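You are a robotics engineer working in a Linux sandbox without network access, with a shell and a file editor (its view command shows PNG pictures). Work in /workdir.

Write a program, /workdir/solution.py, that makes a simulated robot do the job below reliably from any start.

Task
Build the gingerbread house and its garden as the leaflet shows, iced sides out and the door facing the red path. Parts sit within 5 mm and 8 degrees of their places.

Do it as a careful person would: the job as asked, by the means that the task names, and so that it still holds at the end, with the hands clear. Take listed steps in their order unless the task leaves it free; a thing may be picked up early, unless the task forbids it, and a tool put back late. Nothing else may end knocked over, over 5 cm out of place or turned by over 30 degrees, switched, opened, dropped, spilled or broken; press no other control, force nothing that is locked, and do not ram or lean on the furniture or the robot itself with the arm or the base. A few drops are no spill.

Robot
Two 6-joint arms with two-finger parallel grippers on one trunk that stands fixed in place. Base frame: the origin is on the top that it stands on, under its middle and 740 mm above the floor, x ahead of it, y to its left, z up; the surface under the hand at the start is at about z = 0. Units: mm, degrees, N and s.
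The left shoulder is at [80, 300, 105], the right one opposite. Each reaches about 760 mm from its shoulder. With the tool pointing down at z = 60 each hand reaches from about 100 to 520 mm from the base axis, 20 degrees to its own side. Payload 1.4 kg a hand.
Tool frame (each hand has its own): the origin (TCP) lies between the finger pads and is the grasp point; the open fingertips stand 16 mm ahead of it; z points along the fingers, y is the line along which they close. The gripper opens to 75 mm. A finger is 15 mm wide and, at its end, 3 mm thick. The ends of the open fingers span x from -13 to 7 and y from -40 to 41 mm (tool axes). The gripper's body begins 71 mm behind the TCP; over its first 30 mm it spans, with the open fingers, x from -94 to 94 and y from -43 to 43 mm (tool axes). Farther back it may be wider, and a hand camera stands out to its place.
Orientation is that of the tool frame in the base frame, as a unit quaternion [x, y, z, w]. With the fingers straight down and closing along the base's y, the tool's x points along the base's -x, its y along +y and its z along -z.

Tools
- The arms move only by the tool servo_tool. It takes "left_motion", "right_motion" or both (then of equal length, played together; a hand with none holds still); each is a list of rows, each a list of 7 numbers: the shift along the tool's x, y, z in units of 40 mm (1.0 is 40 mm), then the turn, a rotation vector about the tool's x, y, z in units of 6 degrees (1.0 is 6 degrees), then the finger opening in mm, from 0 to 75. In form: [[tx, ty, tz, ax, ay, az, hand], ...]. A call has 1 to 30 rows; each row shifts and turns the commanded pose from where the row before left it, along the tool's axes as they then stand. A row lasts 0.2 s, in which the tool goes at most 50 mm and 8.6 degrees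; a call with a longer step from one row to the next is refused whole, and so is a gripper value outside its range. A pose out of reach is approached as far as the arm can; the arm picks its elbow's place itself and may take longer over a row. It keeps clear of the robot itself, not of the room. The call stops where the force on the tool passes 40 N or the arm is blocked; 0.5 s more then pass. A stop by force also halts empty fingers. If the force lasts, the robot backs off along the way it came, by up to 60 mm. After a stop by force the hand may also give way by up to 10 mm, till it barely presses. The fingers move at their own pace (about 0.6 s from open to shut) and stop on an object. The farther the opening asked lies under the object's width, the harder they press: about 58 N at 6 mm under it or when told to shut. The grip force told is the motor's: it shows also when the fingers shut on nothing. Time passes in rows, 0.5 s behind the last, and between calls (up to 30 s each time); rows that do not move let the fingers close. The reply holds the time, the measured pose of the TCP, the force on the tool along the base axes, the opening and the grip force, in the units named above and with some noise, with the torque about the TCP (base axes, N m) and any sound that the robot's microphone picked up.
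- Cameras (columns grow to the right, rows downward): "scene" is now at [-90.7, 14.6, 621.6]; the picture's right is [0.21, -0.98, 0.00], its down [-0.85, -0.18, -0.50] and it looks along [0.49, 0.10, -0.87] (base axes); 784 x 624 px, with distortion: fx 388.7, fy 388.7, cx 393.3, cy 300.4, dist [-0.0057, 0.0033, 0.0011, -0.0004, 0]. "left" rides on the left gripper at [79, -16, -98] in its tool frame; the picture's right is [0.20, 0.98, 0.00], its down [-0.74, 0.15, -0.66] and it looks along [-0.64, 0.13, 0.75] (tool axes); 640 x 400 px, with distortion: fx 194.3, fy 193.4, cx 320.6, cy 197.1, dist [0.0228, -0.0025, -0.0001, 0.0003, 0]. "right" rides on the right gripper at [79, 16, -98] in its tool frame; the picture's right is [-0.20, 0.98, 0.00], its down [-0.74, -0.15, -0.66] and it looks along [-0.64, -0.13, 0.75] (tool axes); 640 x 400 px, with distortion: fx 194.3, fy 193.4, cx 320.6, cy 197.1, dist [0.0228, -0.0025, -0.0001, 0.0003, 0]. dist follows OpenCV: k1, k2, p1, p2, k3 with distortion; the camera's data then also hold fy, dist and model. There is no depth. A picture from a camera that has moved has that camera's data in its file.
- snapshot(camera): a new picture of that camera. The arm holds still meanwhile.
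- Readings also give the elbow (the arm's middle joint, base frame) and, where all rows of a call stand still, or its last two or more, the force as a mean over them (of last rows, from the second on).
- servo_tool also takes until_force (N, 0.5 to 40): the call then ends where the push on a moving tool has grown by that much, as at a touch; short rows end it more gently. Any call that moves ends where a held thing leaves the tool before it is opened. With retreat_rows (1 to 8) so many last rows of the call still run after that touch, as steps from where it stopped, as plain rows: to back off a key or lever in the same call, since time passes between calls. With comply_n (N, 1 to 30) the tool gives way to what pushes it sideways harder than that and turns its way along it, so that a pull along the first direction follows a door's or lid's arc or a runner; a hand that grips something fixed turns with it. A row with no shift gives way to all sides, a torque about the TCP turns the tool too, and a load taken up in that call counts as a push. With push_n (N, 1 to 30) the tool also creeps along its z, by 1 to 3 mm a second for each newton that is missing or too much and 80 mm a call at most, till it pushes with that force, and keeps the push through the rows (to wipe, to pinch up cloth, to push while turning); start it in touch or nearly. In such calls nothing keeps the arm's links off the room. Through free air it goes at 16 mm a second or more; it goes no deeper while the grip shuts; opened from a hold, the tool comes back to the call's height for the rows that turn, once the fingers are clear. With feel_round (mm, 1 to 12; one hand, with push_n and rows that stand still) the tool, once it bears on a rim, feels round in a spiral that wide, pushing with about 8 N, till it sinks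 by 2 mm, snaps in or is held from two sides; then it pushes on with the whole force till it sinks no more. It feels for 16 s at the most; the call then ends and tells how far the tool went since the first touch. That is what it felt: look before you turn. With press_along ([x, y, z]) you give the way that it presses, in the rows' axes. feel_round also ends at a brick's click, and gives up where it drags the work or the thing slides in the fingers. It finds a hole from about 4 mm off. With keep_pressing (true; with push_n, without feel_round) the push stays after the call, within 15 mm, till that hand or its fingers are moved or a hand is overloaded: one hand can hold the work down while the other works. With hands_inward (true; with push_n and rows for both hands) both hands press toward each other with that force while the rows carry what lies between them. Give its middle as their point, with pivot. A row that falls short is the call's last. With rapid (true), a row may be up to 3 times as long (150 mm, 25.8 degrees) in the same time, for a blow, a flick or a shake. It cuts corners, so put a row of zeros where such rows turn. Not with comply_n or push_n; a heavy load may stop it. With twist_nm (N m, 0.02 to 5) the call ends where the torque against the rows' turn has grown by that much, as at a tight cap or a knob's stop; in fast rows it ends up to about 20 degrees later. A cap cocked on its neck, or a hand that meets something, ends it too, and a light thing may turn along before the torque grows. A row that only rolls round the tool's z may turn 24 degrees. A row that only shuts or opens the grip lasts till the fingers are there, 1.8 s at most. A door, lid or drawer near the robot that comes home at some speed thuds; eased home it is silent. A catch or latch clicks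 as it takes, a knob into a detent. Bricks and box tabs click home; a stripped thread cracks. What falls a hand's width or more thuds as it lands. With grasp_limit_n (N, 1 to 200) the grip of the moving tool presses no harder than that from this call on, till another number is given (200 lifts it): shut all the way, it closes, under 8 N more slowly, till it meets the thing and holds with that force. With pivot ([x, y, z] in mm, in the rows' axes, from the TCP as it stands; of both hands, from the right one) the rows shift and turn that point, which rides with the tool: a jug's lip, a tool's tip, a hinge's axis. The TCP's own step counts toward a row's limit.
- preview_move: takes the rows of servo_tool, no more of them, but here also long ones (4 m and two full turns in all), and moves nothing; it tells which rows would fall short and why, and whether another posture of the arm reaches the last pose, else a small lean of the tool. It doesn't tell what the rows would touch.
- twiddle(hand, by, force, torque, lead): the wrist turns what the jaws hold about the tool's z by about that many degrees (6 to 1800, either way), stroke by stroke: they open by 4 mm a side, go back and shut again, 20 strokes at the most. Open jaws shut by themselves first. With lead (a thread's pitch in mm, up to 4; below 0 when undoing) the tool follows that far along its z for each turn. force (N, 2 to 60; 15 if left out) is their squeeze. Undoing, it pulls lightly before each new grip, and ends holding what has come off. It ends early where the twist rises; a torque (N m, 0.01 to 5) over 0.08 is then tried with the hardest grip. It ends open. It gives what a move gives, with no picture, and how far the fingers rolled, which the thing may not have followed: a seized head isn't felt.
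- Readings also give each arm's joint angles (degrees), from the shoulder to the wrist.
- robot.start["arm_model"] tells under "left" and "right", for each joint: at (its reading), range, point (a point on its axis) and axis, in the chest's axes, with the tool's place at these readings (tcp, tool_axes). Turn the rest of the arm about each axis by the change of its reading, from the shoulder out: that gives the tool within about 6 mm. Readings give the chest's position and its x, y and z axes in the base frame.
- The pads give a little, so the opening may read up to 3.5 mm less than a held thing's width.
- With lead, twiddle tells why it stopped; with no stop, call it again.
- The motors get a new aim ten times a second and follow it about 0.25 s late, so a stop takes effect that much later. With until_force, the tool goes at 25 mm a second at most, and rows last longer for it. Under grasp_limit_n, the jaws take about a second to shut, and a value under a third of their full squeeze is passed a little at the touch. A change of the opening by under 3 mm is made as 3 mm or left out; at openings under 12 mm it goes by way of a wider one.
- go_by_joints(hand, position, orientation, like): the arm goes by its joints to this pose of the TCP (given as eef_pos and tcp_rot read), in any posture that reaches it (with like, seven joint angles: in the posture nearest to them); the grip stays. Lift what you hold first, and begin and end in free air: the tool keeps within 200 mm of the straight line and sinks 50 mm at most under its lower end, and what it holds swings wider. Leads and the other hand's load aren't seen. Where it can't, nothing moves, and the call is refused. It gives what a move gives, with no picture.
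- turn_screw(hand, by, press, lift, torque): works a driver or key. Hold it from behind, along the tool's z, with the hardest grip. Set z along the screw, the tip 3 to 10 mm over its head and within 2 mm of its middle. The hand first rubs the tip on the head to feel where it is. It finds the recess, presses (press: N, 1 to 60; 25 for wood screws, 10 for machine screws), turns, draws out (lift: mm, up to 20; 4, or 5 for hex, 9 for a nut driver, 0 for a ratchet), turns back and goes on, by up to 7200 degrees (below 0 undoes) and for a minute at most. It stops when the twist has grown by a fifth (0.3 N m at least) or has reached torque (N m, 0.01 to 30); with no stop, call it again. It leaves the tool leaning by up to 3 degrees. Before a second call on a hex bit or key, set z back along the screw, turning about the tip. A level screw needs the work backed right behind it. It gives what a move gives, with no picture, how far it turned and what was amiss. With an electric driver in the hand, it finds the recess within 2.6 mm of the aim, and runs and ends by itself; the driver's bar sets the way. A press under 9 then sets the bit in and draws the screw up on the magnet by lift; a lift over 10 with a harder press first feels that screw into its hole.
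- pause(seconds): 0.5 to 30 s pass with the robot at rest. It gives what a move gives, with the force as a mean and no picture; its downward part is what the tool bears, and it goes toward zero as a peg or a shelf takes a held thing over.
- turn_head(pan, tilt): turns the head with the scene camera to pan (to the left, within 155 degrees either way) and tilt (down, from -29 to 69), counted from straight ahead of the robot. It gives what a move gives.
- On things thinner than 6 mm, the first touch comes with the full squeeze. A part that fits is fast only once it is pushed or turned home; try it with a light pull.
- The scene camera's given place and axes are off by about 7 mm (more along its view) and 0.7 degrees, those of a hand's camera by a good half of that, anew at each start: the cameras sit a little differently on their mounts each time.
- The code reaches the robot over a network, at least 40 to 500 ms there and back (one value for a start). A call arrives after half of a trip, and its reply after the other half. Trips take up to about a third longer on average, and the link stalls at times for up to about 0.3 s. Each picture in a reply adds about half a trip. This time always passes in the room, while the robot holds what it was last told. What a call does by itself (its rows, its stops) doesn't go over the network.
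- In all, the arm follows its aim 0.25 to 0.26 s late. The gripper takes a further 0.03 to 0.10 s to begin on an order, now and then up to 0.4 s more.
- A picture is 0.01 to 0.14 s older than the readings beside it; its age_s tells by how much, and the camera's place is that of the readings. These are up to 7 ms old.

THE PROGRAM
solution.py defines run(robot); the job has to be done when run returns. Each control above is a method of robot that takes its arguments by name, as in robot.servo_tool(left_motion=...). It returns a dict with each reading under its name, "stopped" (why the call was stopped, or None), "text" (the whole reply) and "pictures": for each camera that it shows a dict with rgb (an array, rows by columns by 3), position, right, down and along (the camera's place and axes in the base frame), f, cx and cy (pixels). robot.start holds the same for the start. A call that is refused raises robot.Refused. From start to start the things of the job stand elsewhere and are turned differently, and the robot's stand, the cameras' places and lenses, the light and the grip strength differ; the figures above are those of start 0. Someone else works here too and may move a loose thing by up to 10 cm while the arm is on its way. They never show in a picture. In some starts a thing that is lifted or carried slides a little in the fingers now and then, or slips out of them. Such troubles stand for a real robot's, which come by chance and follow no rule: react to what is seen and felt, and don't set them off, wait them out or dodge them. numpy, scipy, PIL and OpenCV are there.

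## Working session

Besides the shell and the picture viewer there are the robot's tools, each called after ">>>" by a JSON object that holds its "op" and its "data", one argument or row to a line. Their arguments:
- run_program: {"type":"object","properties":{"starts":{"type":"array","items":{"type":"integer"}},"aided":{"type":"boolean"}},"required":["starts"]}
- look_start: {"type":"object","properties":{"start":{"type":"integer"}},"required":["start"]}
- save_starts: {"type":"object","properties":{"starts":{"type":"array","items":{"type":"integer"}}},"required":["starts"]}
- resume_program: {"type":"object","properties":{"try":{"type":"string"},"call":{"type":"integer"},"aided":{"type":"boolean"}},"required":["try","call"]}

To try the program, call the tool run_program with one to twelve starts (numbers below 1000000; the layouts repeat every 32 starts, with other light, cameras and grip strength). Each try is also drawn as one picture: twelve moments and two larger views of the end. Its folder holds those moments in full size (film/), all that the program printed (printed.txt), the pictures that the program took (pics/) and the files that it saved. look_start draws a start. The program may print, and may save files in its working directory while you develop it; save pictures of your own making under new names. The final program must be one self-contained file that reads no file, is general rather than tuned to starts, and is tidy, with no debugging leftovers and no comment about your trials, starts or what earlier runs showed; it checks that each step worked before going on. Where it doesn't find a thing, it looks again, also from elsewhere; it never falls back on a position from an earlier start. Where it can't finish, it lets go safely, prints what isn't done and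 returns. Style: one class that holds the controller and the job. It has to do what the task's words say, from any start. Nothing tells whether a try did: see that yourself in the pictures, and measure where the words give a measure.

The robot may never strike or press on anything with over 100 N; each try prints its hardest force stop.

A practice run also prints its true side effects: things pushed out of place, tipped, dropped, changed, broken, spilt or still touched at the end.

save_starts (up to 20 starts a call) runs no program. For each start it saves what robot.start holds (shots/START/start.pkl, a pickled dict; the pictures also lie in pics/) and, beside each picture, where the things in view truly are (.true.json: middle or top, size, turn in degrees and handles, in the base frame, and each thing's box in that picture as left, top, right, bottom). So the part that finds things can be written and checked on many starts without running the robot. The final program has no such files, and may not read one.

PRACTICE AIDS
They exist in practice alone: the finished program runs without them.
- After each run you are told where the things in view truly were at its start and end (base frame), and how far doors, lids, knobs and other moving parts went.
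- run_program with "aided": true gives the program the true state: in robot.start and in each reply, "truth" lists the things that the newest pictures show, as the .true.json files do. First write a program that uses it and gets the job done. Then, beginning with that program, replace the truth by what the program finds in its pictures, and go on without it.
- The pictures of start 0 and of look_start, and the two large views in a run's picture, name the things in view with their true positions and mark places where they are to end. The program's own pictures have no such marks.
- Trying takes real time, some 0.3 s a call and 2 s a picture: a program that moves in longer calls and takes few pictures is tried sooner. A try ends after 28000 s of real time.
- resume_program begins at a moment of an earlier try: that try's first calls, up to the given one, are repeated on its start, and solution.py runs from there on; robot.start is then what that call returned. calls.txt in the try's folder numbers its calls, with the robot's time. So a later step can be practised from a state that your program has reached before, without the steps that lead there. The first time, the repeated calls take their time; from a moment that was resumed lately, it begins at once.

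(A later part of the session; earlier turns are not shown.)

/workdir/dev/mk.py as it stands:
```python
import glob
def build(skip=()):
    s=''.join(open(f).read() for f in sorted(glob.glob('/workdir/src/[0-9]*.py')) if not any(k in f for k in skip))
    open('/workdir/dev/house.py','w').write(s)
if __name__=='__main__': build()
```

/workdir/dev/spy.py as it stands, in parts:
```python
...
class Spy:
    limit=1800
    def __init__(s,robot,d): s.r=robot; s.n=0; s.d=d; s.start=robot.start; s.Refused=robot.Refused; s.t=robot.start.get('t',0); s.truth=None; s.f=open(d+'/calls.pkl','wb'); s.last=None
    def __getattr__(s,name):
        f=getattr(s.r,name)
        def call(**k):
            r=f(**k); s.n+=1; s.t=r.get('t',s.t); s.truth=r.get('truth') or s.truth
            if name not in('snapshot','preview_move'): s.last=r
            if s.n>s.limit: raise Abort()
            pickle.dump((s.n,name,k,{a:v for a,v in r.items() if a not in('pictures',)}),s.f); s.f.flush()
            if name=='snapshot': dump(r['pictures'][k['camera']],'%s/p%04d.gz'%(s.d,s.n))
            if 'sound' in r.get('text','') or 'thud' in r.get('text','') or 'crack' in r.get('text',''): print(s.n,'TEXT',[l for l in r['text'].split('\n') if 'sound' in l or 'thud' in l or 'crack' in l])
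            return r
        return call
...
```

```bash
cd /workdir/dev; sed -i 's/limit=1800/limit=2400/' spy.py; python mk.py; cat ../src/1_geometry.py ../src/4_parts.py
```

```text
"""Builds the gingerbread house and its garden.

Every thing has a shape, and one Kalman filter holds the poses of all things together with the errors of the
arms and cameras. Pictures feed it by fitting the shapes' edges. Units: mm and degrees; twists are in radians.
"""
import contextlib
import functools
import itertools
from types import SimpleNamespace as Record

import cv2
import numpy as np
from scipy.sparse.csgraph import dijkstra
from scipy.spatial.distance import cdist
from scipy.spatial.transform import Rotation

UP = np.array([0.0, 0.0, 1.0])
DEGREE = np.pi / 180


# ---------------------------------------------------------------- poses (4 x 4 matrices, or stacks of them)

def spin(axis, degrees):
    angle = np.radians(np.asarray(degrees, float))
    i, j = {"x": (1, 2), "y": (2, 0), "z": (0, 1)}[axis]
    pose = np.zeros(angle.shape + (4, 4)) + np.eye(4)
    pose[..., i, i] = pose[..., j, j] = np.cos(angle)
    pose[..., j, i], pose[..., i, j] = np.sin(angle), -np.sin(angle)
    return pose


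def shift(x, y, z):
    offset = np.stack(np.broadcast_arrays(x, y, z), -1)
    pose = np.zeros(offset.shape[:-1] + (4, 4)) + np.eye(4)
    pose[..., :3, 3] = offset
    return pose


def inverse(pose):
    return np.linalg.inv(pose)


def apply(pose, points):
    return points @ np.swapaxes(pose[..., :3, :3], -1, -2) + pose[..., None, :3, 3]


def from_twist(twist):
    pose = shift(*twist[:3])
    pose[:3, :3] = Rotation.from_rotvec(twist[3:]).as_matrix()
    return pose


def to_twist(pose):
    return np.r_[pose[:3, 3], Rotation.from_matrix(pose[:3, :3]).as_rotvec()]


def adjoint(pose):
    matrix = np.kron(np.eye(2), pose[:3, :3])
    matrix[:3, 3:] = np.cross(pose[:3, 3], pose[:3, :3].T).T
    return matrix


def length(vectors):
    return np.linalg.norm(vectors, axis=-1)


def unit(vectors):
    return vectors / (length(vectors)[..., None] + 1e-12)


def dot(a, b):
    return (a * b).sum(-1)


def spread(mm, degrees):
    """The covariance of a twist with these standard deviations."""
    return np.diag(np.r_[np.broadcast_to(mm, 3), np.broadcast_to(degrees, 3) * DEGREE] ** 2)


def turned(covariance, pose):
    """A twist's covariance in the axes of a frame that has this pose."""
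    mapping = adjoint(inverse(pose))
    return mapping @ covariance @ mapping.T


def mismatch(a, b):
    """Distance and angle between two poses."""
    twist = to_twist(inverse(a) @ b)
    return length(twist[:3]), length(twist[3:]) / DEGREE


def aligned(vector):
    """The least rotation that takes z to the vector."""
    axis = np.cross(UP, vector)
    angle = np.arctan2(length(axis), vector[2])
    return from_twist(np.r_[0, 0, 0, unit(axis + [1e-9, 0, 0]) * angle])


# ---------------------------------------------------------------- the arms

SIDES = {"left": 1, "right": -1}
UPPER_ARM, FOREARM, ELBOW_BEND, WRIST, TOOL_OFFSET, TOOL_LENGTH = 264.0, 252.3, 13.77, 74.0, 44.06, 166.3
JOINT_LOW = np.array([-148.0, -88, 2, -88, -88, -118])
JOINT_HIGH = np.array([148.0, 118, 175, 88, 88, 118])
JOINT_REACH = np.array([7.5, 8, 6.5, 4.5, 3.5, 2.2])  # about how far a degree moves the hand
JOINT_AXES = (2, 1, 1, 1, 0, 2)
CAMERA_MOUNTS = {"left": from_twist(np.r_[78.0, -16.7, -98.1, np.radians([-34.35, -27.97, 74.73])]),
                 "right": from_twist(np.r_[78.0, 16.7, -98.1, np.radians([-29.47, -36.26, 96.87])])}
POINT_DOWN = spin("y", 180)


def link_frames(side, joints):
    """The frames of the six links and of the tool."""
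    pan, shoulder, elbow, pitch, yaw, roll = np.moveaxis(joints, -1, 0)
    steps = (shift(60, 300 * side, 105) @ spin("z", pan), shift(20, 0, 0) @ spin("y", shoulder),
             shift(0, 0, UPPER_ARM) @ spin("y", elbow - ELBOW_BEND),
             shift(0, 0, FOREARM) @ spin("y", pitch + ELBOW_BEND),
             shift(0, 0, WRIST) @ spin("x", yaw), spin("z", roll), shift(TOOL_OFFSET, 0, TOOL_LENGTH))
    return list(itertools.accumulate(steps, np.matmul))


def tool_pose(side, joints):
    return link_frames(side, joints)[-1]


def solve_joints(side, pose):
    """Joint angles for tool poses; out of reach the elbow comes out straighter than it can be."""
    wrist = pose[..., :3, :] @ [-TOOL_OFFSET, 0, -TOOL_LENGTH, 1] - [60, 300 * side, 105]
    pan = np.degrees(np.arctan2(wrist[..., 1], wrist[..., 0]))
    hand = spin("z", -pan) @ pose
    lean = np.degrees(np.arctan2(hand[..., 0, 2], hand[..., 2, 2])) % 360
    yaw = -np.degrees(np.arcsin(np.clip(hand[..., 1, 2], -1, 1)))
    roll = np.degrees(np.arctan2(hand[..., 1, 0], hand[..., 1, 1]))
    out = length(wrist[..., :2]) - 20 - WRIST * np.sin(lean * DEGREE)
    up = wrist[..., 2] - WRIST * np.cos(lean * DEGREE)
    cosine = (out ** 2 + up ** 2 - UPPER_ARM ** 2 - FOREARM ** 2) / (2 * UPPER_ARM * FOREARM)
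    bend = np.arccos(np.clip(cosine, -1, 1))
    shoulder = np.degrees(np.arctan2(out, up) - np.arctan2(FOREARM * np.sin(bend), UPPER_ARM + FOREARM * np.cos(bend)))
    elbow = np.degrees(bend) + ELBOW_BEND
    return np.stack([pan, shoulder, elbow, lean - shoulder - elbow, yaw, roll], -1)


def joint_room(joints):
    """Degrees to the nearest joint limit, counting a nearly straight elbow as one."""
    room = np.minimum(joints - JOINT_LOW, JOINT_HIGH - joints).min(-1)
    return np.minimum(room, joints[..., 2] - ELBOW_BEND - 12)


def joint_twists(side, joints):
    """The twist of the tool in the base frame for one degree of each joint (6 x 6)."""
    frames = link_frames(side, joints)
    axes = np.array([frame[:3, k] for frame, k in zip(frames, JOINT_AXES)]) * DEGREE
    return np.c_[np.cross([frame[:3, 3] for frame in frames[:6]], axes), axes].T


def gravity_torques(side, joints):
    frames = link_frames(side, joints)
    masses = ((1, 1.5, (0, 0, 132)), (2, 1.0, (0, 0, 126)), (3, 0.45, (0, 0, 37)), (4, 0.4, (0, 0, 0)),
              (5, 0.7, (9, 0, 71)))
    torques = np.zeros(6)
    for link, mass, centre in masses:
        for j in range(link + 1):
            lever = (frames[link] @ np.r_[centre, 1])[:3] - frames[j][:3, 3]
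            torques[j] -= 0.00981 * mass * np.cross(lever, UP) @ frames[j][:3, JOINT_AXES[j]]
    return torques


def read_joints(hand, reply):
    """Joint angles from a reply, refined by the more finely given tool position."""
    side, given = SIDES[hand], reply[hand + "_joint angles"]
    joints = np.array([-side * given[0], given[1], given[3], given[4], -side * (given[5] - 90), -side * given[6]])
    position = tool_pose(side, joints)[:3, 3]
    slope = (adjoint(shift(*-position)) @ joint_twists(side, joints))[:3]
    return joints + slope.T @ np.linalg.solve(slope @ slope.T + 4 * np.eye(3), reply[hand + "_eef_pos"] - position)


# Cross-sections of a finger: z, rear x, inner and outer distance from the pad's plane. Its front lies at x = 6.8.
FINGER = np.array([[16, -4.6, 0, 2.5], [4, -15.9, 0, 4.85], [-10.5, -29.9, 1, 7.4], [-30, -47.3, 2.3, 15.4],
                   [-48, -81, 5.6, 23.3], [-66, -94, 5.6, 24.8]])
FINGER_FRONT = 6.8


def finger_balls():
    """Balls (x, y from the pad's plane, z, radius) that fill one finger."""
    balls = []
    for z in (14.7, 11, 6.5, 1, -5.5, -13, -22, -33, -46, -58):
        rear, outer = (np.interp(-z, -FINGER[:, 0], FINGER[:, k]) for k in (1, 3))
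        radius = outer / 2
        count = int((FINGER_FRONT - rear - 2 * radius) / max(1.2 * radius, 4.5)) + 2
        balls += [(x, radius, z, radius) for x in np.linspace(rear + radius, FINGER_FRONT - radius, count)]
    return np.array(balls)


def body_balls(side):
    """Balls (x, y, z, radius) that fill the gripper's housing, its motor and its camera."""
    balls = [(x, y, -78, 7) for x in np.linspace(-87, 4, 9) for y in np.linspace(-36, 36, 7)]
    balls += [(x, y, -65, 7) for x in np.linspace(-87, 4, 9) for y in (-29, 29)]
    balls += [(3, y, -65, 7) for y in np.linspace(-20, 20, 5)]
    balls += [(x, y, -94, 12) for x in (-80, -4) for y in (-24, -8, 8, 24)]
    balls += [(-TOOL_OFFSET, 0, z, 34) for z in (-105, -125, -145, -166)]
    balls += [(x, -16 * side, -114, 14) for x in (5, 25, 45, 65)]
    balls += [(86, -16 * side + y, -107, 19) for y in (-6, 6)]
    return np.array(balls, float)


FINGER_BALLS = finger_balls()
BODY_BALLS = {side: body_balls(side) for side in (1, -1)}
LINK_BALLS = ((1, np.array([[0.0, 0, z, 42] for z in np.linspace(40, 230, 6)] + [[0, 0, UPPER_ARM, 55]])),
              (2, np.array([[x, 0.0, z, 42] for x, z in zip(np.linspace(-45, -5, 6), np.linspace(40, 215, 6))])),
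              (3, np.array([[0.0, 0, z, 44] for z in (0, 37, 74)])))
# The room that the robot keeps for a hand when it guards against meeting itself.
HAND_BOUNDS = np.array([[x, s * y, z, radius] for s in (1, -1) for x, y, z, radius in
                        ((-5, 28, 5, 26), (0, 42, -50, 30), (-72, 40, -64, 36), (-44, 0, -125, 42), (82, 10, -112, 26))], float)
POLE_BALLS = np.array([[-0.25 * z, 0, z, 34] for z in range(0, 330, 40)] + [[0, 0, -10, 54]])
BASE_BALLS = np.array([[x, 300 * side + y, -6.0, 12] for side in (1, -1) for x in (35, 55, 75, 88)
                       for y in range(-90, 91, 15)] + [[60, 300 * side, z, 54] for side in (1, -1) for z in (35, 90)])


def hand_balls(side, opening):
    finger = FINGER_BALLS + [0, opening / 2, 0, 0]
    return np.vstack([finger, finger * [1, -1, 1, 1], BODY_BALLS[side]])


def carried(pose, balls):
    centres = apply(pose, balls[:, :3])
    return np.concatenate([centres, np.broadcast_to(balls[:, 3:], centres.shape[:-1] + (1,))], -1)


def link_balls(side, joints):
    frames = link_frames(side, joints)
    return np.concatenate([carried(frames[link], balls) for link, balls in LINK_BALLS], -2)


def fold_gap(side, joints, balls):
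    """The least gap between the upper arm and these balls, which ride on the tool."""
    frames = link_frames(side, joints)
    centres = apply(inverse(frames[1]) @ frames[-1], balls[:, :3])
    return (length(centres - np.clip(centres, 0, UPPER_ARM) * UP) - 40 - balls[:, 3]).min(-1)


# ---------------------------------------------------------------- the parts: how they are held, lie and fit

FLIPS = spin("z", [0, 180])
SPINS = spin("z", np.arange(0, 360, 15))
END_OVER_END = spin("x", 180)
GRIP_FORCE = 15.0
HOLE_DEPTH = 11.0


def grasps(spot, turns, depth, width, pinch, cost=0.0):
    """Tool poses in the part's frame. The pads meet the part at the spot, that far along the tool's z, and bring
    the pinch points (given from the spot) into the middle between them."""
    return [Record(pose=shift(*spot) @ turn @ flip @ POINT_DOWN @ shift(1, 0, -depth), width=width, cost=cost,
                   pinch=np.add(spot, pinch)) for turn in turns for flip in FLIPS]


def tilts(low, high, step=10):
    return spin("y", np.arange(low, high + 1, step))


def kind(form, holds, turns, rests, tint, patch, mark=(0, 0, 0), feet=((0, 0, 0),)):
    """Turns leave the part looking the same. Rests are its poses on a flat top, below the mark, which is the middle
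    of a patch (mm2) of that tint. Its seat bears it at the feet."""
    def fits(grasp):
        balls = carried(grasp.pose, hand_balls(1, grasp.width + 3))
        return (surface_distance(SHAPES[form], balls[:, :3]) > balls[:, 3]).all()
    return Record(grasps=list(filter(fits, holds)), turns=turns, rests=rests, tint=tint, patch=patch,
                  mark=np.array(mark, float), feet=np.array(feet, float))


def plate_kind(form, heights, tint, patch, edgewise=()):
    """Is taken by its faces at these heights, or by its edges at some (height, width)."""
    faces, edges = [(10, 0, 0), (-10, 0, 0), (0, 0, 10)], [(0, 0, -6), (0, 0, 6)]
    holds = [grasp for rank, z in enumerate(heights) for grasp in
             grasps((0, 0, z), tilts(-60, 60, 5), 10.5 if form == "upper tree" else 8, 6, faces, rank / 2)]
    holds += [grasp for z, width in edgewise
              for grasp in grasps((0, 0, z), spin("z", 90) @ tilts(-60, 60, 5), 9, width, edges, 3)]
    middle = 0.55 * SHAPES[form].low[2] + 0.45 * SHAPES[form].high[2]
    rests = shift(0, 0, 3) @ spin("x", [90, -90]) @ shift(0, 0, -middle)
    return kind(form, holds, FLIPS[:1] if "wall" in form or "gable" in form else FLIPS, rests, tint, patch, (0, 0, middle))


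def lollipop_kind(colour):
    holds = [grasp for slant in (0, 20, -20, 40, -40, 55, -55) for depth, cost in ((7.5, 0), (11, 2.5)) for grasp in
             grasps((0, 0, 0), spin("x", slant) @ tilts(0, 130), depth, 2 * BALL, [(0, 0, 0)], cost + abs(slant) / 20)]
    holds += grasps((0, 0, -28), tilts(50, 130), 13, 6, [(0, 0, -5), (0, 0, 5)], 4)
    return kind(colour + " lollipop", holds, SPINS, [shift(0, 0, BALL) @ spin("y", 80.2)], colour, 480,
                feet=[(0, 0, HOLE_DEPTH - LOLLIPOP_TIP)])


def gumdrop_kind(colour):
    axis = [(0, 0, -5), (0, 0, 5)]
    holds = [grasp for z, depth, cost in ((3, 9, 0), (3, 11, 0.3), (5, 11.5, 0.8), (5, 13, 2))
             for grasp in grasps((0, 0, z), tilts(0, 130), depth, 18, axis, cost)]
    holds += grasps((0, 0, 0), [UPRIGHT], 11, 2 * GUMDROP_HALF, [(0, 0, 0)], 3)
    rests = [shift(0, 0, GUMDROP_HALF), shift(0, 0, 9) @ spin("y", 90)]
    return kind(colour + " gumdrop", holds, SPINS, rests, colour, 380)


def roof_kind():
    holds = [grasp for tilt, depth in ((0, 9), (15, 10), (-15, 10), (30, 11), (-30, 11))
             for grasp in grasps((0, 0, 11), SPINS[:12] @ spin("y", tilt), depth, 22, [(0, 0, -6), (0, 0, 6)], abs(tilt) / 30)]
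    return kind("roof", holds, FLIPS, [shift(0, 0, 6)], "pink", 560, (0, 0, 10), [(0, 59.5, 0), (0, -59.5, 0)])


def stick_kind():
    holds = grasps((0, 0, 0), tilts(45, 135, 5), 12.5, 12, [(0, 0, -8), (0, 0, 8)])
    turns = np.concatenate([SPINS, END_OVER_END @ SPINS])
    return kind("candy stick", holds, turns, [shift(0, 0, 6) @ spin("y", 90)], "red", 100, feet=[(0, 0, 50), (0, 0, -50)])


KINDS = {
    "wall": plate_kind("wall", (44,), "ginger", 6000),
    "back gable": plate_kind("back gable", (90, 76, 62), "ginger", 9000),
    "front gable": plate_kind("front gable", (90, 76, 62), "ginger", 8000),
    "lower tree": plate_kind("lower tree", (32, 44), "green", 2000),
    "upper tree": plate_kind("upper tree", (69,), "green", 2000),
    "fence": plate_kind("fence", (19,), "ginger", 1400, [(17, 48)]),
    "man": plate_kind("man", (30, 42), "ginger", 1400, [(44.5, 18.4), (28, 40)]),
    "roof": roof_kind(),
    "candy stick": stick_kind(),
    **{colour + " lollipop": lollipop_kind(colour) for colour in LOLLIPOP_HOLES},
    **{colour + " gumdrop": gumdrop_kind(colour) for colour in GUMDROP_HOLES},
}
LOOSE = ["roof", "roof", "red lollipop", "orange lollipop", "yellow gumdrop"]


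def station(parent, pose, depth=0.0, way=UP, aside=(0, 0, 0), **more):
    """A place for a part. It comes out along the way, is free after that depth, and then also moves aside."""
    fields = dict(parent=parent, pose=pose, depth=depth, way=np.asarray(way, float), aside=np.asarray(aside, float),
                  anchors=(), toll=0.0, part=None)
    return Record(**{**fields, **more})


def leaflet_seats(board):
    """The parts' places on the board, in the leaflet's order. Anchors are points on the parts that carry a seat."""
    seats = {}

    def add(name, form, pose, depth=TAB, **more):
        seats[name] = station(board, pose, depth, name=name, form=form, **more)

    for hand, side in SIDES.items():
        add(hand + " wall", "wall", shift(WALL_X, side * WALL_Y, 0) @ spin("z", 90 + 90 * side))
    for name, x, side in zip(("back gable", "front gable"), GABLE_X, (1, -1)):
        add(name, name, shift(x, 0, 0) @ spin("z", 90 * side), aside=(0.6 * side, 0, 0))
    for colour, (x, y) in LOLLIPOP_HOLES.items():
        add(colour + " lollipop", colour + " lollipop", shift(x, y, LOLLIPOP_TIP - HOLE_DEPTH), HOLE_DEPTH)
    for colour, (x, y) in GUMDROP_HOLES.items():
        add(colour + " gumdrop", colour + " gumdrop", shift(x, y, GUMDROP_HALF - HOLE_DEPTH), HOLE_DEPTH)
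    gables = [seats["back gable"], seats["front gable"]]
    for hand, side in SIDES.items():
        slope = shift(WALL_X, 0, RIDGE) @ spin("x", -45 * side)
        add(hand + " roof panel", "roof", slope @ shift(0, side * PEG_FROM_RIDGE, 6) @ spin("z", 90), PEG,
            way=slope[:3, 2], anchors=[(gable, (0, 0, 0.75 * RIDGE)) for gable in gables])
    add("candy stick", "candy stick", shift(WALL_X, 0, RIDGE + 8.5) @ spin("y", 90), 0,
        anchors=[(seats[hand + " roof panel"], (0, 0, 0)) for hand in SIDES])
    for hand, side in SIDES.items():
        add(hand + " lower tree half", "lower tree", shift(TREE_X, side * TREE_Y, 0) @ spin("z", 90))
    for hand, side in SIDES.items():
        add(hand + " upper tree half", "upper tree", shift(TREE_X, side * TREE_Y, 0), 58,
            anchors=[(seats[hand + " lower tree half"], (0, 0, 45))])
    for hand, side in SIDES.items():  # The fences go in leaning a little, so that the hand clears the roof.
        add(hand + " fence", "fence", shift(FRONT_X - 0.4, side * FENCE_Y, 0) @ spin("y", -3.5) @ spin("z", 90))
    add("gingerbread man", "man", shift(FRONT_X, 0, 0) @ spin("z", 90))
    return list(seats.values())


# Whose empty seats a part may stand in while it is taken anew; by default those of its own form.
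LODGINGS = {"wall": ("wall", "back gable", "front gable"), "back gable": ("front gable",)}
```

```bash
cd /workdir/dev; cat ../src/5_filter.py
```

```text
# ---------------------------------------------------------------- the controller and the job

# An arm's errors, per joint: offset, sag per N m, change over the range, play; then the twist of its foot.
JOINT_PLAY = np.array([0.16, 0.07, 0.07, 0.12, 0.2, 0.15])
ARM_SPREAD = np.diag(np.r_[np.r_[[1, 1, 1.2, 2.8, 1.8, 3.3], [0.01, 0.08, 0.15, 0.6, 1.5, 2], [0.3] * 6, JOINT_PLAY] ** 2,
                           np.diag(spread(1.5, 0.2))])
USUAL_ERRORS = np.r_[np.zeros(6), [0, 0.05, 0.08, 0.25, 0.5, 0], np.zeros(18)]
JOINT_MIDDLE = np.array([0.0, 25, 75, 60, 0, 0])
FIT_FLOOR = spread(0.12, 0.15)
ON_TABLE = spread((1, 1, 0.02), (0.01, 0.01, 0.4))
IN_SLOT = spread((0.8, 0.7, 0.3), (1.5, 0.4, 0.9))
IN_JAWS = spread((1, 0.1, 1), (0.2, 1.6, 0.2))
ASTRAY = spread(3, 5)
SEEN_WELL = 0.52
SIZE_DOUBT = {"board": 0.0005, "jaws": 0.0, "lollipop": 0.025, "gumdrop": 0.025, "stick": 0.015}
PAD_GIVE = 0.8
ROW_UNITS = np.r_[[40.0] * 3, [6 * DEGREE] * 3]
DITHER = np.array([0.95, 1.8, -2.2, 1.7, 1.5, 1.3])
NUDGES = [(0, 0), (0, 0), (0, 0), (2, 0), (-2, 0), (0, 1.6), (0, -1.6), (4, 0), (-4, 0)]
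ROOMY, SNUG = 16.0, 8.0  # by how much the jaws open wider than the part
HOVER, LEAST_ROOM, LEAST_GAP = 20.0, 1.8, -1.5
PARK = np.array([50.0, -20, 100, 70, 0, 0])


class Trouble(Exception):
    """A step did not work out as it should."""


class Hemmed(Trouble):
    """An arm has no clear way to its goal, and has not moved."""


class Builder:
    def __init__(self, robot):
        self.robot = robot
        self.random = np.random.default_rng(0)
        self.covariance = np.zeros((0, 0))
        self.frames, self.things, self.parts, self.arms = [], [], [], {}
        for hand, side in SIDES.items():
            joints = read_joints(hand, robot.start)
            arm = self.add_frame(hand, None, ARM_SPREAD, side=side, errors=USUAL_ERRORS.copy(), joints=joints,
                                 command=joints, opening=75.0, width=75.0, held=None, span=None, parked=False, trust=0.0,
                                 way_back=None)
            arm.camera = self.add_frame(hand, arm, spread((3, 3.5, 4.5), 0.45), CAMERA_MOUNTS[hand], white=None)
            arm.jaws = self.add_frame("jaws", arm, spread(0.25, 0.4), slack=None)
            self.arms[hand] = arm
        self.head = self.add_frame("head", None, spread(1e-3, 1e-3))
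        self.scene = self.add_frame("scene", self.head, spread((5, 5, 9), 0.7), white=None)
        self.board = self.add_thing("board", slack=9 * ON_TABLE)
        self.trays = {name: self.add_thing("tray", slack=9 * ON_TABLE) for name in STOCK}
        self.tops = [self.board, *self.trays.values()]
        self.seats = leaflet_seats(self.board)
        self.surroundings, self.gaze, self.slots = [], None, []
        for name, tray in self.trays.items():
            for form, pose in STOCK[name]:
                part = self.add_part(form)
                part.station, part.slack = station(tray, pose, TAB, form=form, part=part), 4 * IN_SLOT
                self.slots.append(part.station)
                self.reset(part, tray, pose, 2 * IN_SLOT)
        for form in LOOSE:
            self.add_part(form)

    # ------------------------------------------------------------ what is where

    def add_frame(self, name, parent, covariance, pose=np.eye(4), errors=None, **more):
        """Adds an arm, a camera or a thing to the filter; its error is a twist in its own frame."""
        start = len(self.covariance)
        frame = Record(name=name, parent=parent, pose=pose, errors=errors, at=slice(start, start + len(covariance)), **more)
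        self.covariance = np.pad(self.covariance, (0, len(covariance)))
        self.frames.append(frame)
        self.loosen(frame, covariance)
        return frame

    def add_thing(self, form, slack):
        """Slack is how far the thing may have slid when it is not quite where it was."""
        thing = self.add_frame(form, None, slack, shape=SHAPES[form], slack=slack, found=False)
        self.things.append(thing)
        return thing

    def add_part(self, form):
        part = self.add_thing(form, slack=ASTRAY)
        vars(part).update(kind=KINDS[form], station=None, looks=0, setbacks=0, berth=0.0, ghost=False, spare=ROOMY)
        self.parts.append(part)
        return part

    def loosen(self, frame, covariance):
        self.covariance[frame.at, frame.at] += covariance

    def reset(self, frame, parent, pose, covariance):
        """Forgets a thing's pose and takes this one, relative to the parent."""
        frame.parent, frame.pose = parent, pose
        self.covariance[frame.at] = self.covariance[:, frame.at] = 0
        self.loosen(frame, covariance)

    def remap(self, frame, mapping):
        self.covariance[frame.at] = mapping @ self.covariance
        self.covariance[:, frame.at] = self.covariance @ mapping.T

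    def attach(self, frame, parent, turn=np.eye(4)):
        """Lets a thing move with another parent from now on; a turn of its symmetry may rename its axes."""
        world = self.where(frame) @ turn
        self.remap(frame, adjoint(inverse(world)) @ (self.twists(frame) - self.twists(parent)))
        frame.parent, frame.pose = parent, inverse(self.where(parent)) @ world

    def error_basis(self, arm, joints):
        terms = (np.ones(6), gravity_torques(arm.side, joints), (joints - JOINT_MIDDLE) / 50, np.ones(6))
        return np.hstack([np.diag(term) for term in terms])

    def joint_error(self, arm, joints):
        return self.error_basis(arm, joints) @ arm.errors[:24]

    def arm_pose(self, arm, joints):
        return from_twist(arm.errors[24:]) @ tool_pose(arm.side, joints + self.joint_error(arm, joints))

    def aim(self, arm, pose):
        """The joint readings at which the tool truly has this pose."""
        joints = solve_joints(arm.side, inverse(from_twist(arm.errors[24:])) @ pose)
        return joints - self.joint_error(arm, joints - self.joint_error(arm, joints))

    def where(self, frame):
        if frame is None:
            return np.eye(4)
        if frame.errors is None:
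            return self.where(frame.parent) @ frame.pose
        return self.arm_pose(frame, frame.joints)

    def twists(self, frame):
        """How each of the filter's errors moves the frame, as twists in the base frame."""
        if frame is None:
            return np.zeros((6, len(self.covariance)))
        matrix = self.twists(frame.parent)
        if frame.errors is None:
            matrix[:, frame.at] = adjoint(self.where(frame))
        else:
            by_joint = joint_twists(frame.side, frame.joints) @ self.error_basis(frame, frame.joints)
            matrix[:, frame.at] = np.hstack([by_joint, np.eye(6)])
        return matrix

    def relative_errors(self, frame, reference):
        """How each of the filter's errors moves the frame against the reference, in the frame's axes."""
        return adjoint(inverse(self.where(frame))) @ (self.twists(frame) - self.twists(reference))

    def doubt(self, frame, reference):
        mapping = self.relative_errors(frame, reference)
        return mapping @ self.covariance @ mapping.T + 1e-12 * np.eye(6)

    def correct(self, frame, reference, twist, information):
        """Takes in that the frame is best estimated as off by this twist, with that much new information."""
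        shared = self.covariance @ self.relative_errors(frame, reference).T
        prior = self.doubt(frame, reference)
        change = shared @ np.linalg.solve(prior, twist)
        self.covariance -= shared @ np.linalg.solve(np.eye(6) + information @ prior, information) @ shared.T
        self.covariance = (self.covariance + self.covariance.T) / 2
        for other in self.frames:
            if other.errors is None:
                other.pose = other.pose @ from_twist(change[other.at])
            else:
                other.errors = other.errors + change[other.at]

    def constrain(self, frame, reference, slopes, errors, deviation):
        """Takes in that these errors, which change with the frame's twist by the slopes, are about zero."""
        information = slopes.T @ slopes / deviation ** 2
        total = np.linalg.inv(self.doubt(frame, reference)) + information
        self.correct(frame, reference, np.linalg.solve(total, -slopes.T @ errors / deviation ** 2), information)

    def track_arm(self, arm, joints):
        """Takes new joint readings; the play of the joints is known less the farther they have moved."""
        kept = np.exp(-np.abs(joints - arm.joints).max() / 12)
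        play = slice(arm.at.start + 18, arm.at.start + 24)
        self.covariance[play] *= kept
        self.covariance[:, play] *= kept
        self.covariance[play, play] += np.diag((1 - kept ** 2) * JOINT_PLAY ** 2)
        arm.errors[18:24] *= kept
        arm.joints = joints

    def known(self):
        return [thing for thing in self.things if thing.found]

    def middle(self, thing):
        return apply(self.where(thing), (thing.shape.low + thing.shape.high) / 2)[0]

    def ground(self, points):
        """The height of the table, board or tray under each point."""
        heights = np.zeros(points.shape[:-1])
        for top in self.tops:
            pose = self.where(top)
            over = (np.abs(apply(inverse(pose), points)[..., :2]) < top.shape.high[:2]).all(-1)
            heights[over] = pose[2, 3]
        return heights

    # ------------------------------------------------------------ seeing

    def take_view(self, camera):
        picture = self.robot.snapshot(camera=camera.name)["pictures"][camera.name]
        view = make_view(picture, camera)
        if camera is self.scene:
            self.head.pose = picture_pose(picture)
        else:
            arm = camera.parent
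            self.track_arm(arm, solve_joints(arm.side, picture_pose(picture) @ inverse(CAMERA_MOUNTS[arm.name])))
            arm.jaws.shape = jaw_shape(arm.width)
            self.observe(view, arm.jaws)
        return view

    def arm_balls(self, arm):
        hand = carried(self.where(arm), hand_balls(arm.side, arm.width))
        return np.vstack([hand, link_balls(arm.side, arm.joints)])

    def obstruction(self, view, thing):
        """A test for which points (base frame) are hidden by the robot or by things other than this one."""
        eye = self.where(view.camera)[:3, 3]
        balls = np.vstack([POLE_BALLS] + [self.arm_balls(arm) for arm in self.arms.values() if arm.jaws is not thing])
        balls = balls[length(balls[:, :3] - eye) > balls[:, 3] + 45]
        others = [(other.shape, inverse(self.where(other))) for other in self.known() if other is not thing]

        def hidden(points):
            blocked = behind_balls(eye, points, balls)
            for form, local in others:
                blocked |= blocks_sight(form, (local @ np.r_[eye, 1])[:3], apply(local, points), -0.3)
            return blocked | (points[:, 2] < -2)
        return hidden

    def edges_in_sight(self, view, thing):
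        """A function from the thing's pose in the camera's frame to those of its edge samples that show. A held
        thing is narrower along the jaws' way."""
        camera, hidden, form = self.where(view.camera), self.obstruction(view, thing), thing.shape
        for arm in self.arms.values():
            if arm.held is thing:
                squeeze = np.diag([1, min(1, (arm.width + PAD_GIVE) / arm.span), 1, 1])
                form = shape((form.solids, form.edges), frame=inverse(thing.pose) @ squeeze @ thing.pose)

        def visible(pose):
            edges = facing_edges(view, pose, form.edges, 400)
            edges = edges[~blocks_sight(form, inverse(pose)[:3, 3], edges["point"], 0.6)]
            return edges[~hidden(apply(camera @ pose, edges["point"]))]
        return visible

    def fit(self, view, thing, slack=0.0):
        """Fits the thing's edges to the picture, within what is known of its pose; changes nothing."""
        root = np.linalg.cholesky(self.doubt(thing, view.camera) + slack)
        pose = inverse(self.where(view.camera)) @ self.where(thing)
        strains = [SIZE_DOUBT.get(thing.name.split()[-1], 0.005) * np.eye(3)]
        if any(arm.held is thing for arm in self.arms.values()):
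            strains.append(0.015 * np.outer(thing.pose[1, :3], thing.pose[1, :3]))
        if thing.name == "roof" and pose[2, 3] < 150:
            view = halved(view)
        result = fit_edges(view, pose, root, self.edges_in_sight(view, thing), np.array(strains), self.random)
        if result:
            result.slack = slack
        return result

    def accept(self, view, thing, result):
        self.loosen(thing, result.slack)
        information = result.information @ np.linalg.inv(np.eye(6) + FIT_FLOOR @ result.information)
        self.correct(thing, view.camera, result.twist, information)
        if thing is self.board and view.camera.white is None:
            snow = np.c_[self.random.uniform(-100, 100, (400, 2)), np.zeros(400)]
            snow = apply(inverse(self.where(view.camera)) @ self.where(thing), snow)
            colours = sample(view.image, project(view, snow[in_picture(view, snow)])[None])[0]
            view.camera.white = np.median(colours[colours[:, 2] >= np.percentile(colours[:, 2], 70)], 0)

    def observe(self, view, thing):
        """Updates the thing from the picture. True if it was seen, False if it is missing, None if out of sight."""
        result = self.fit(view, thing)
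        if result is None:
            return None
        slid = thing.slack is not None and self.fit(view, thing, thing.slack)
        if slid and slid.evidence > result.evidence + 3 + 0.04 * len(result.edges):
            result = slid
        if result.quality > SEEN_WELL:
            self.accept(view, thing, result)
        return bool(result.quality > SEEN_WELL)

    def look(self, camera, *things):
        """Takes a picture and updates the things from it in turn; tells what was seen of the last."""
        view = self.take_view(camera)
        return [self.observe(view, thing) for thing in things if thing and thing.found][-1]
```

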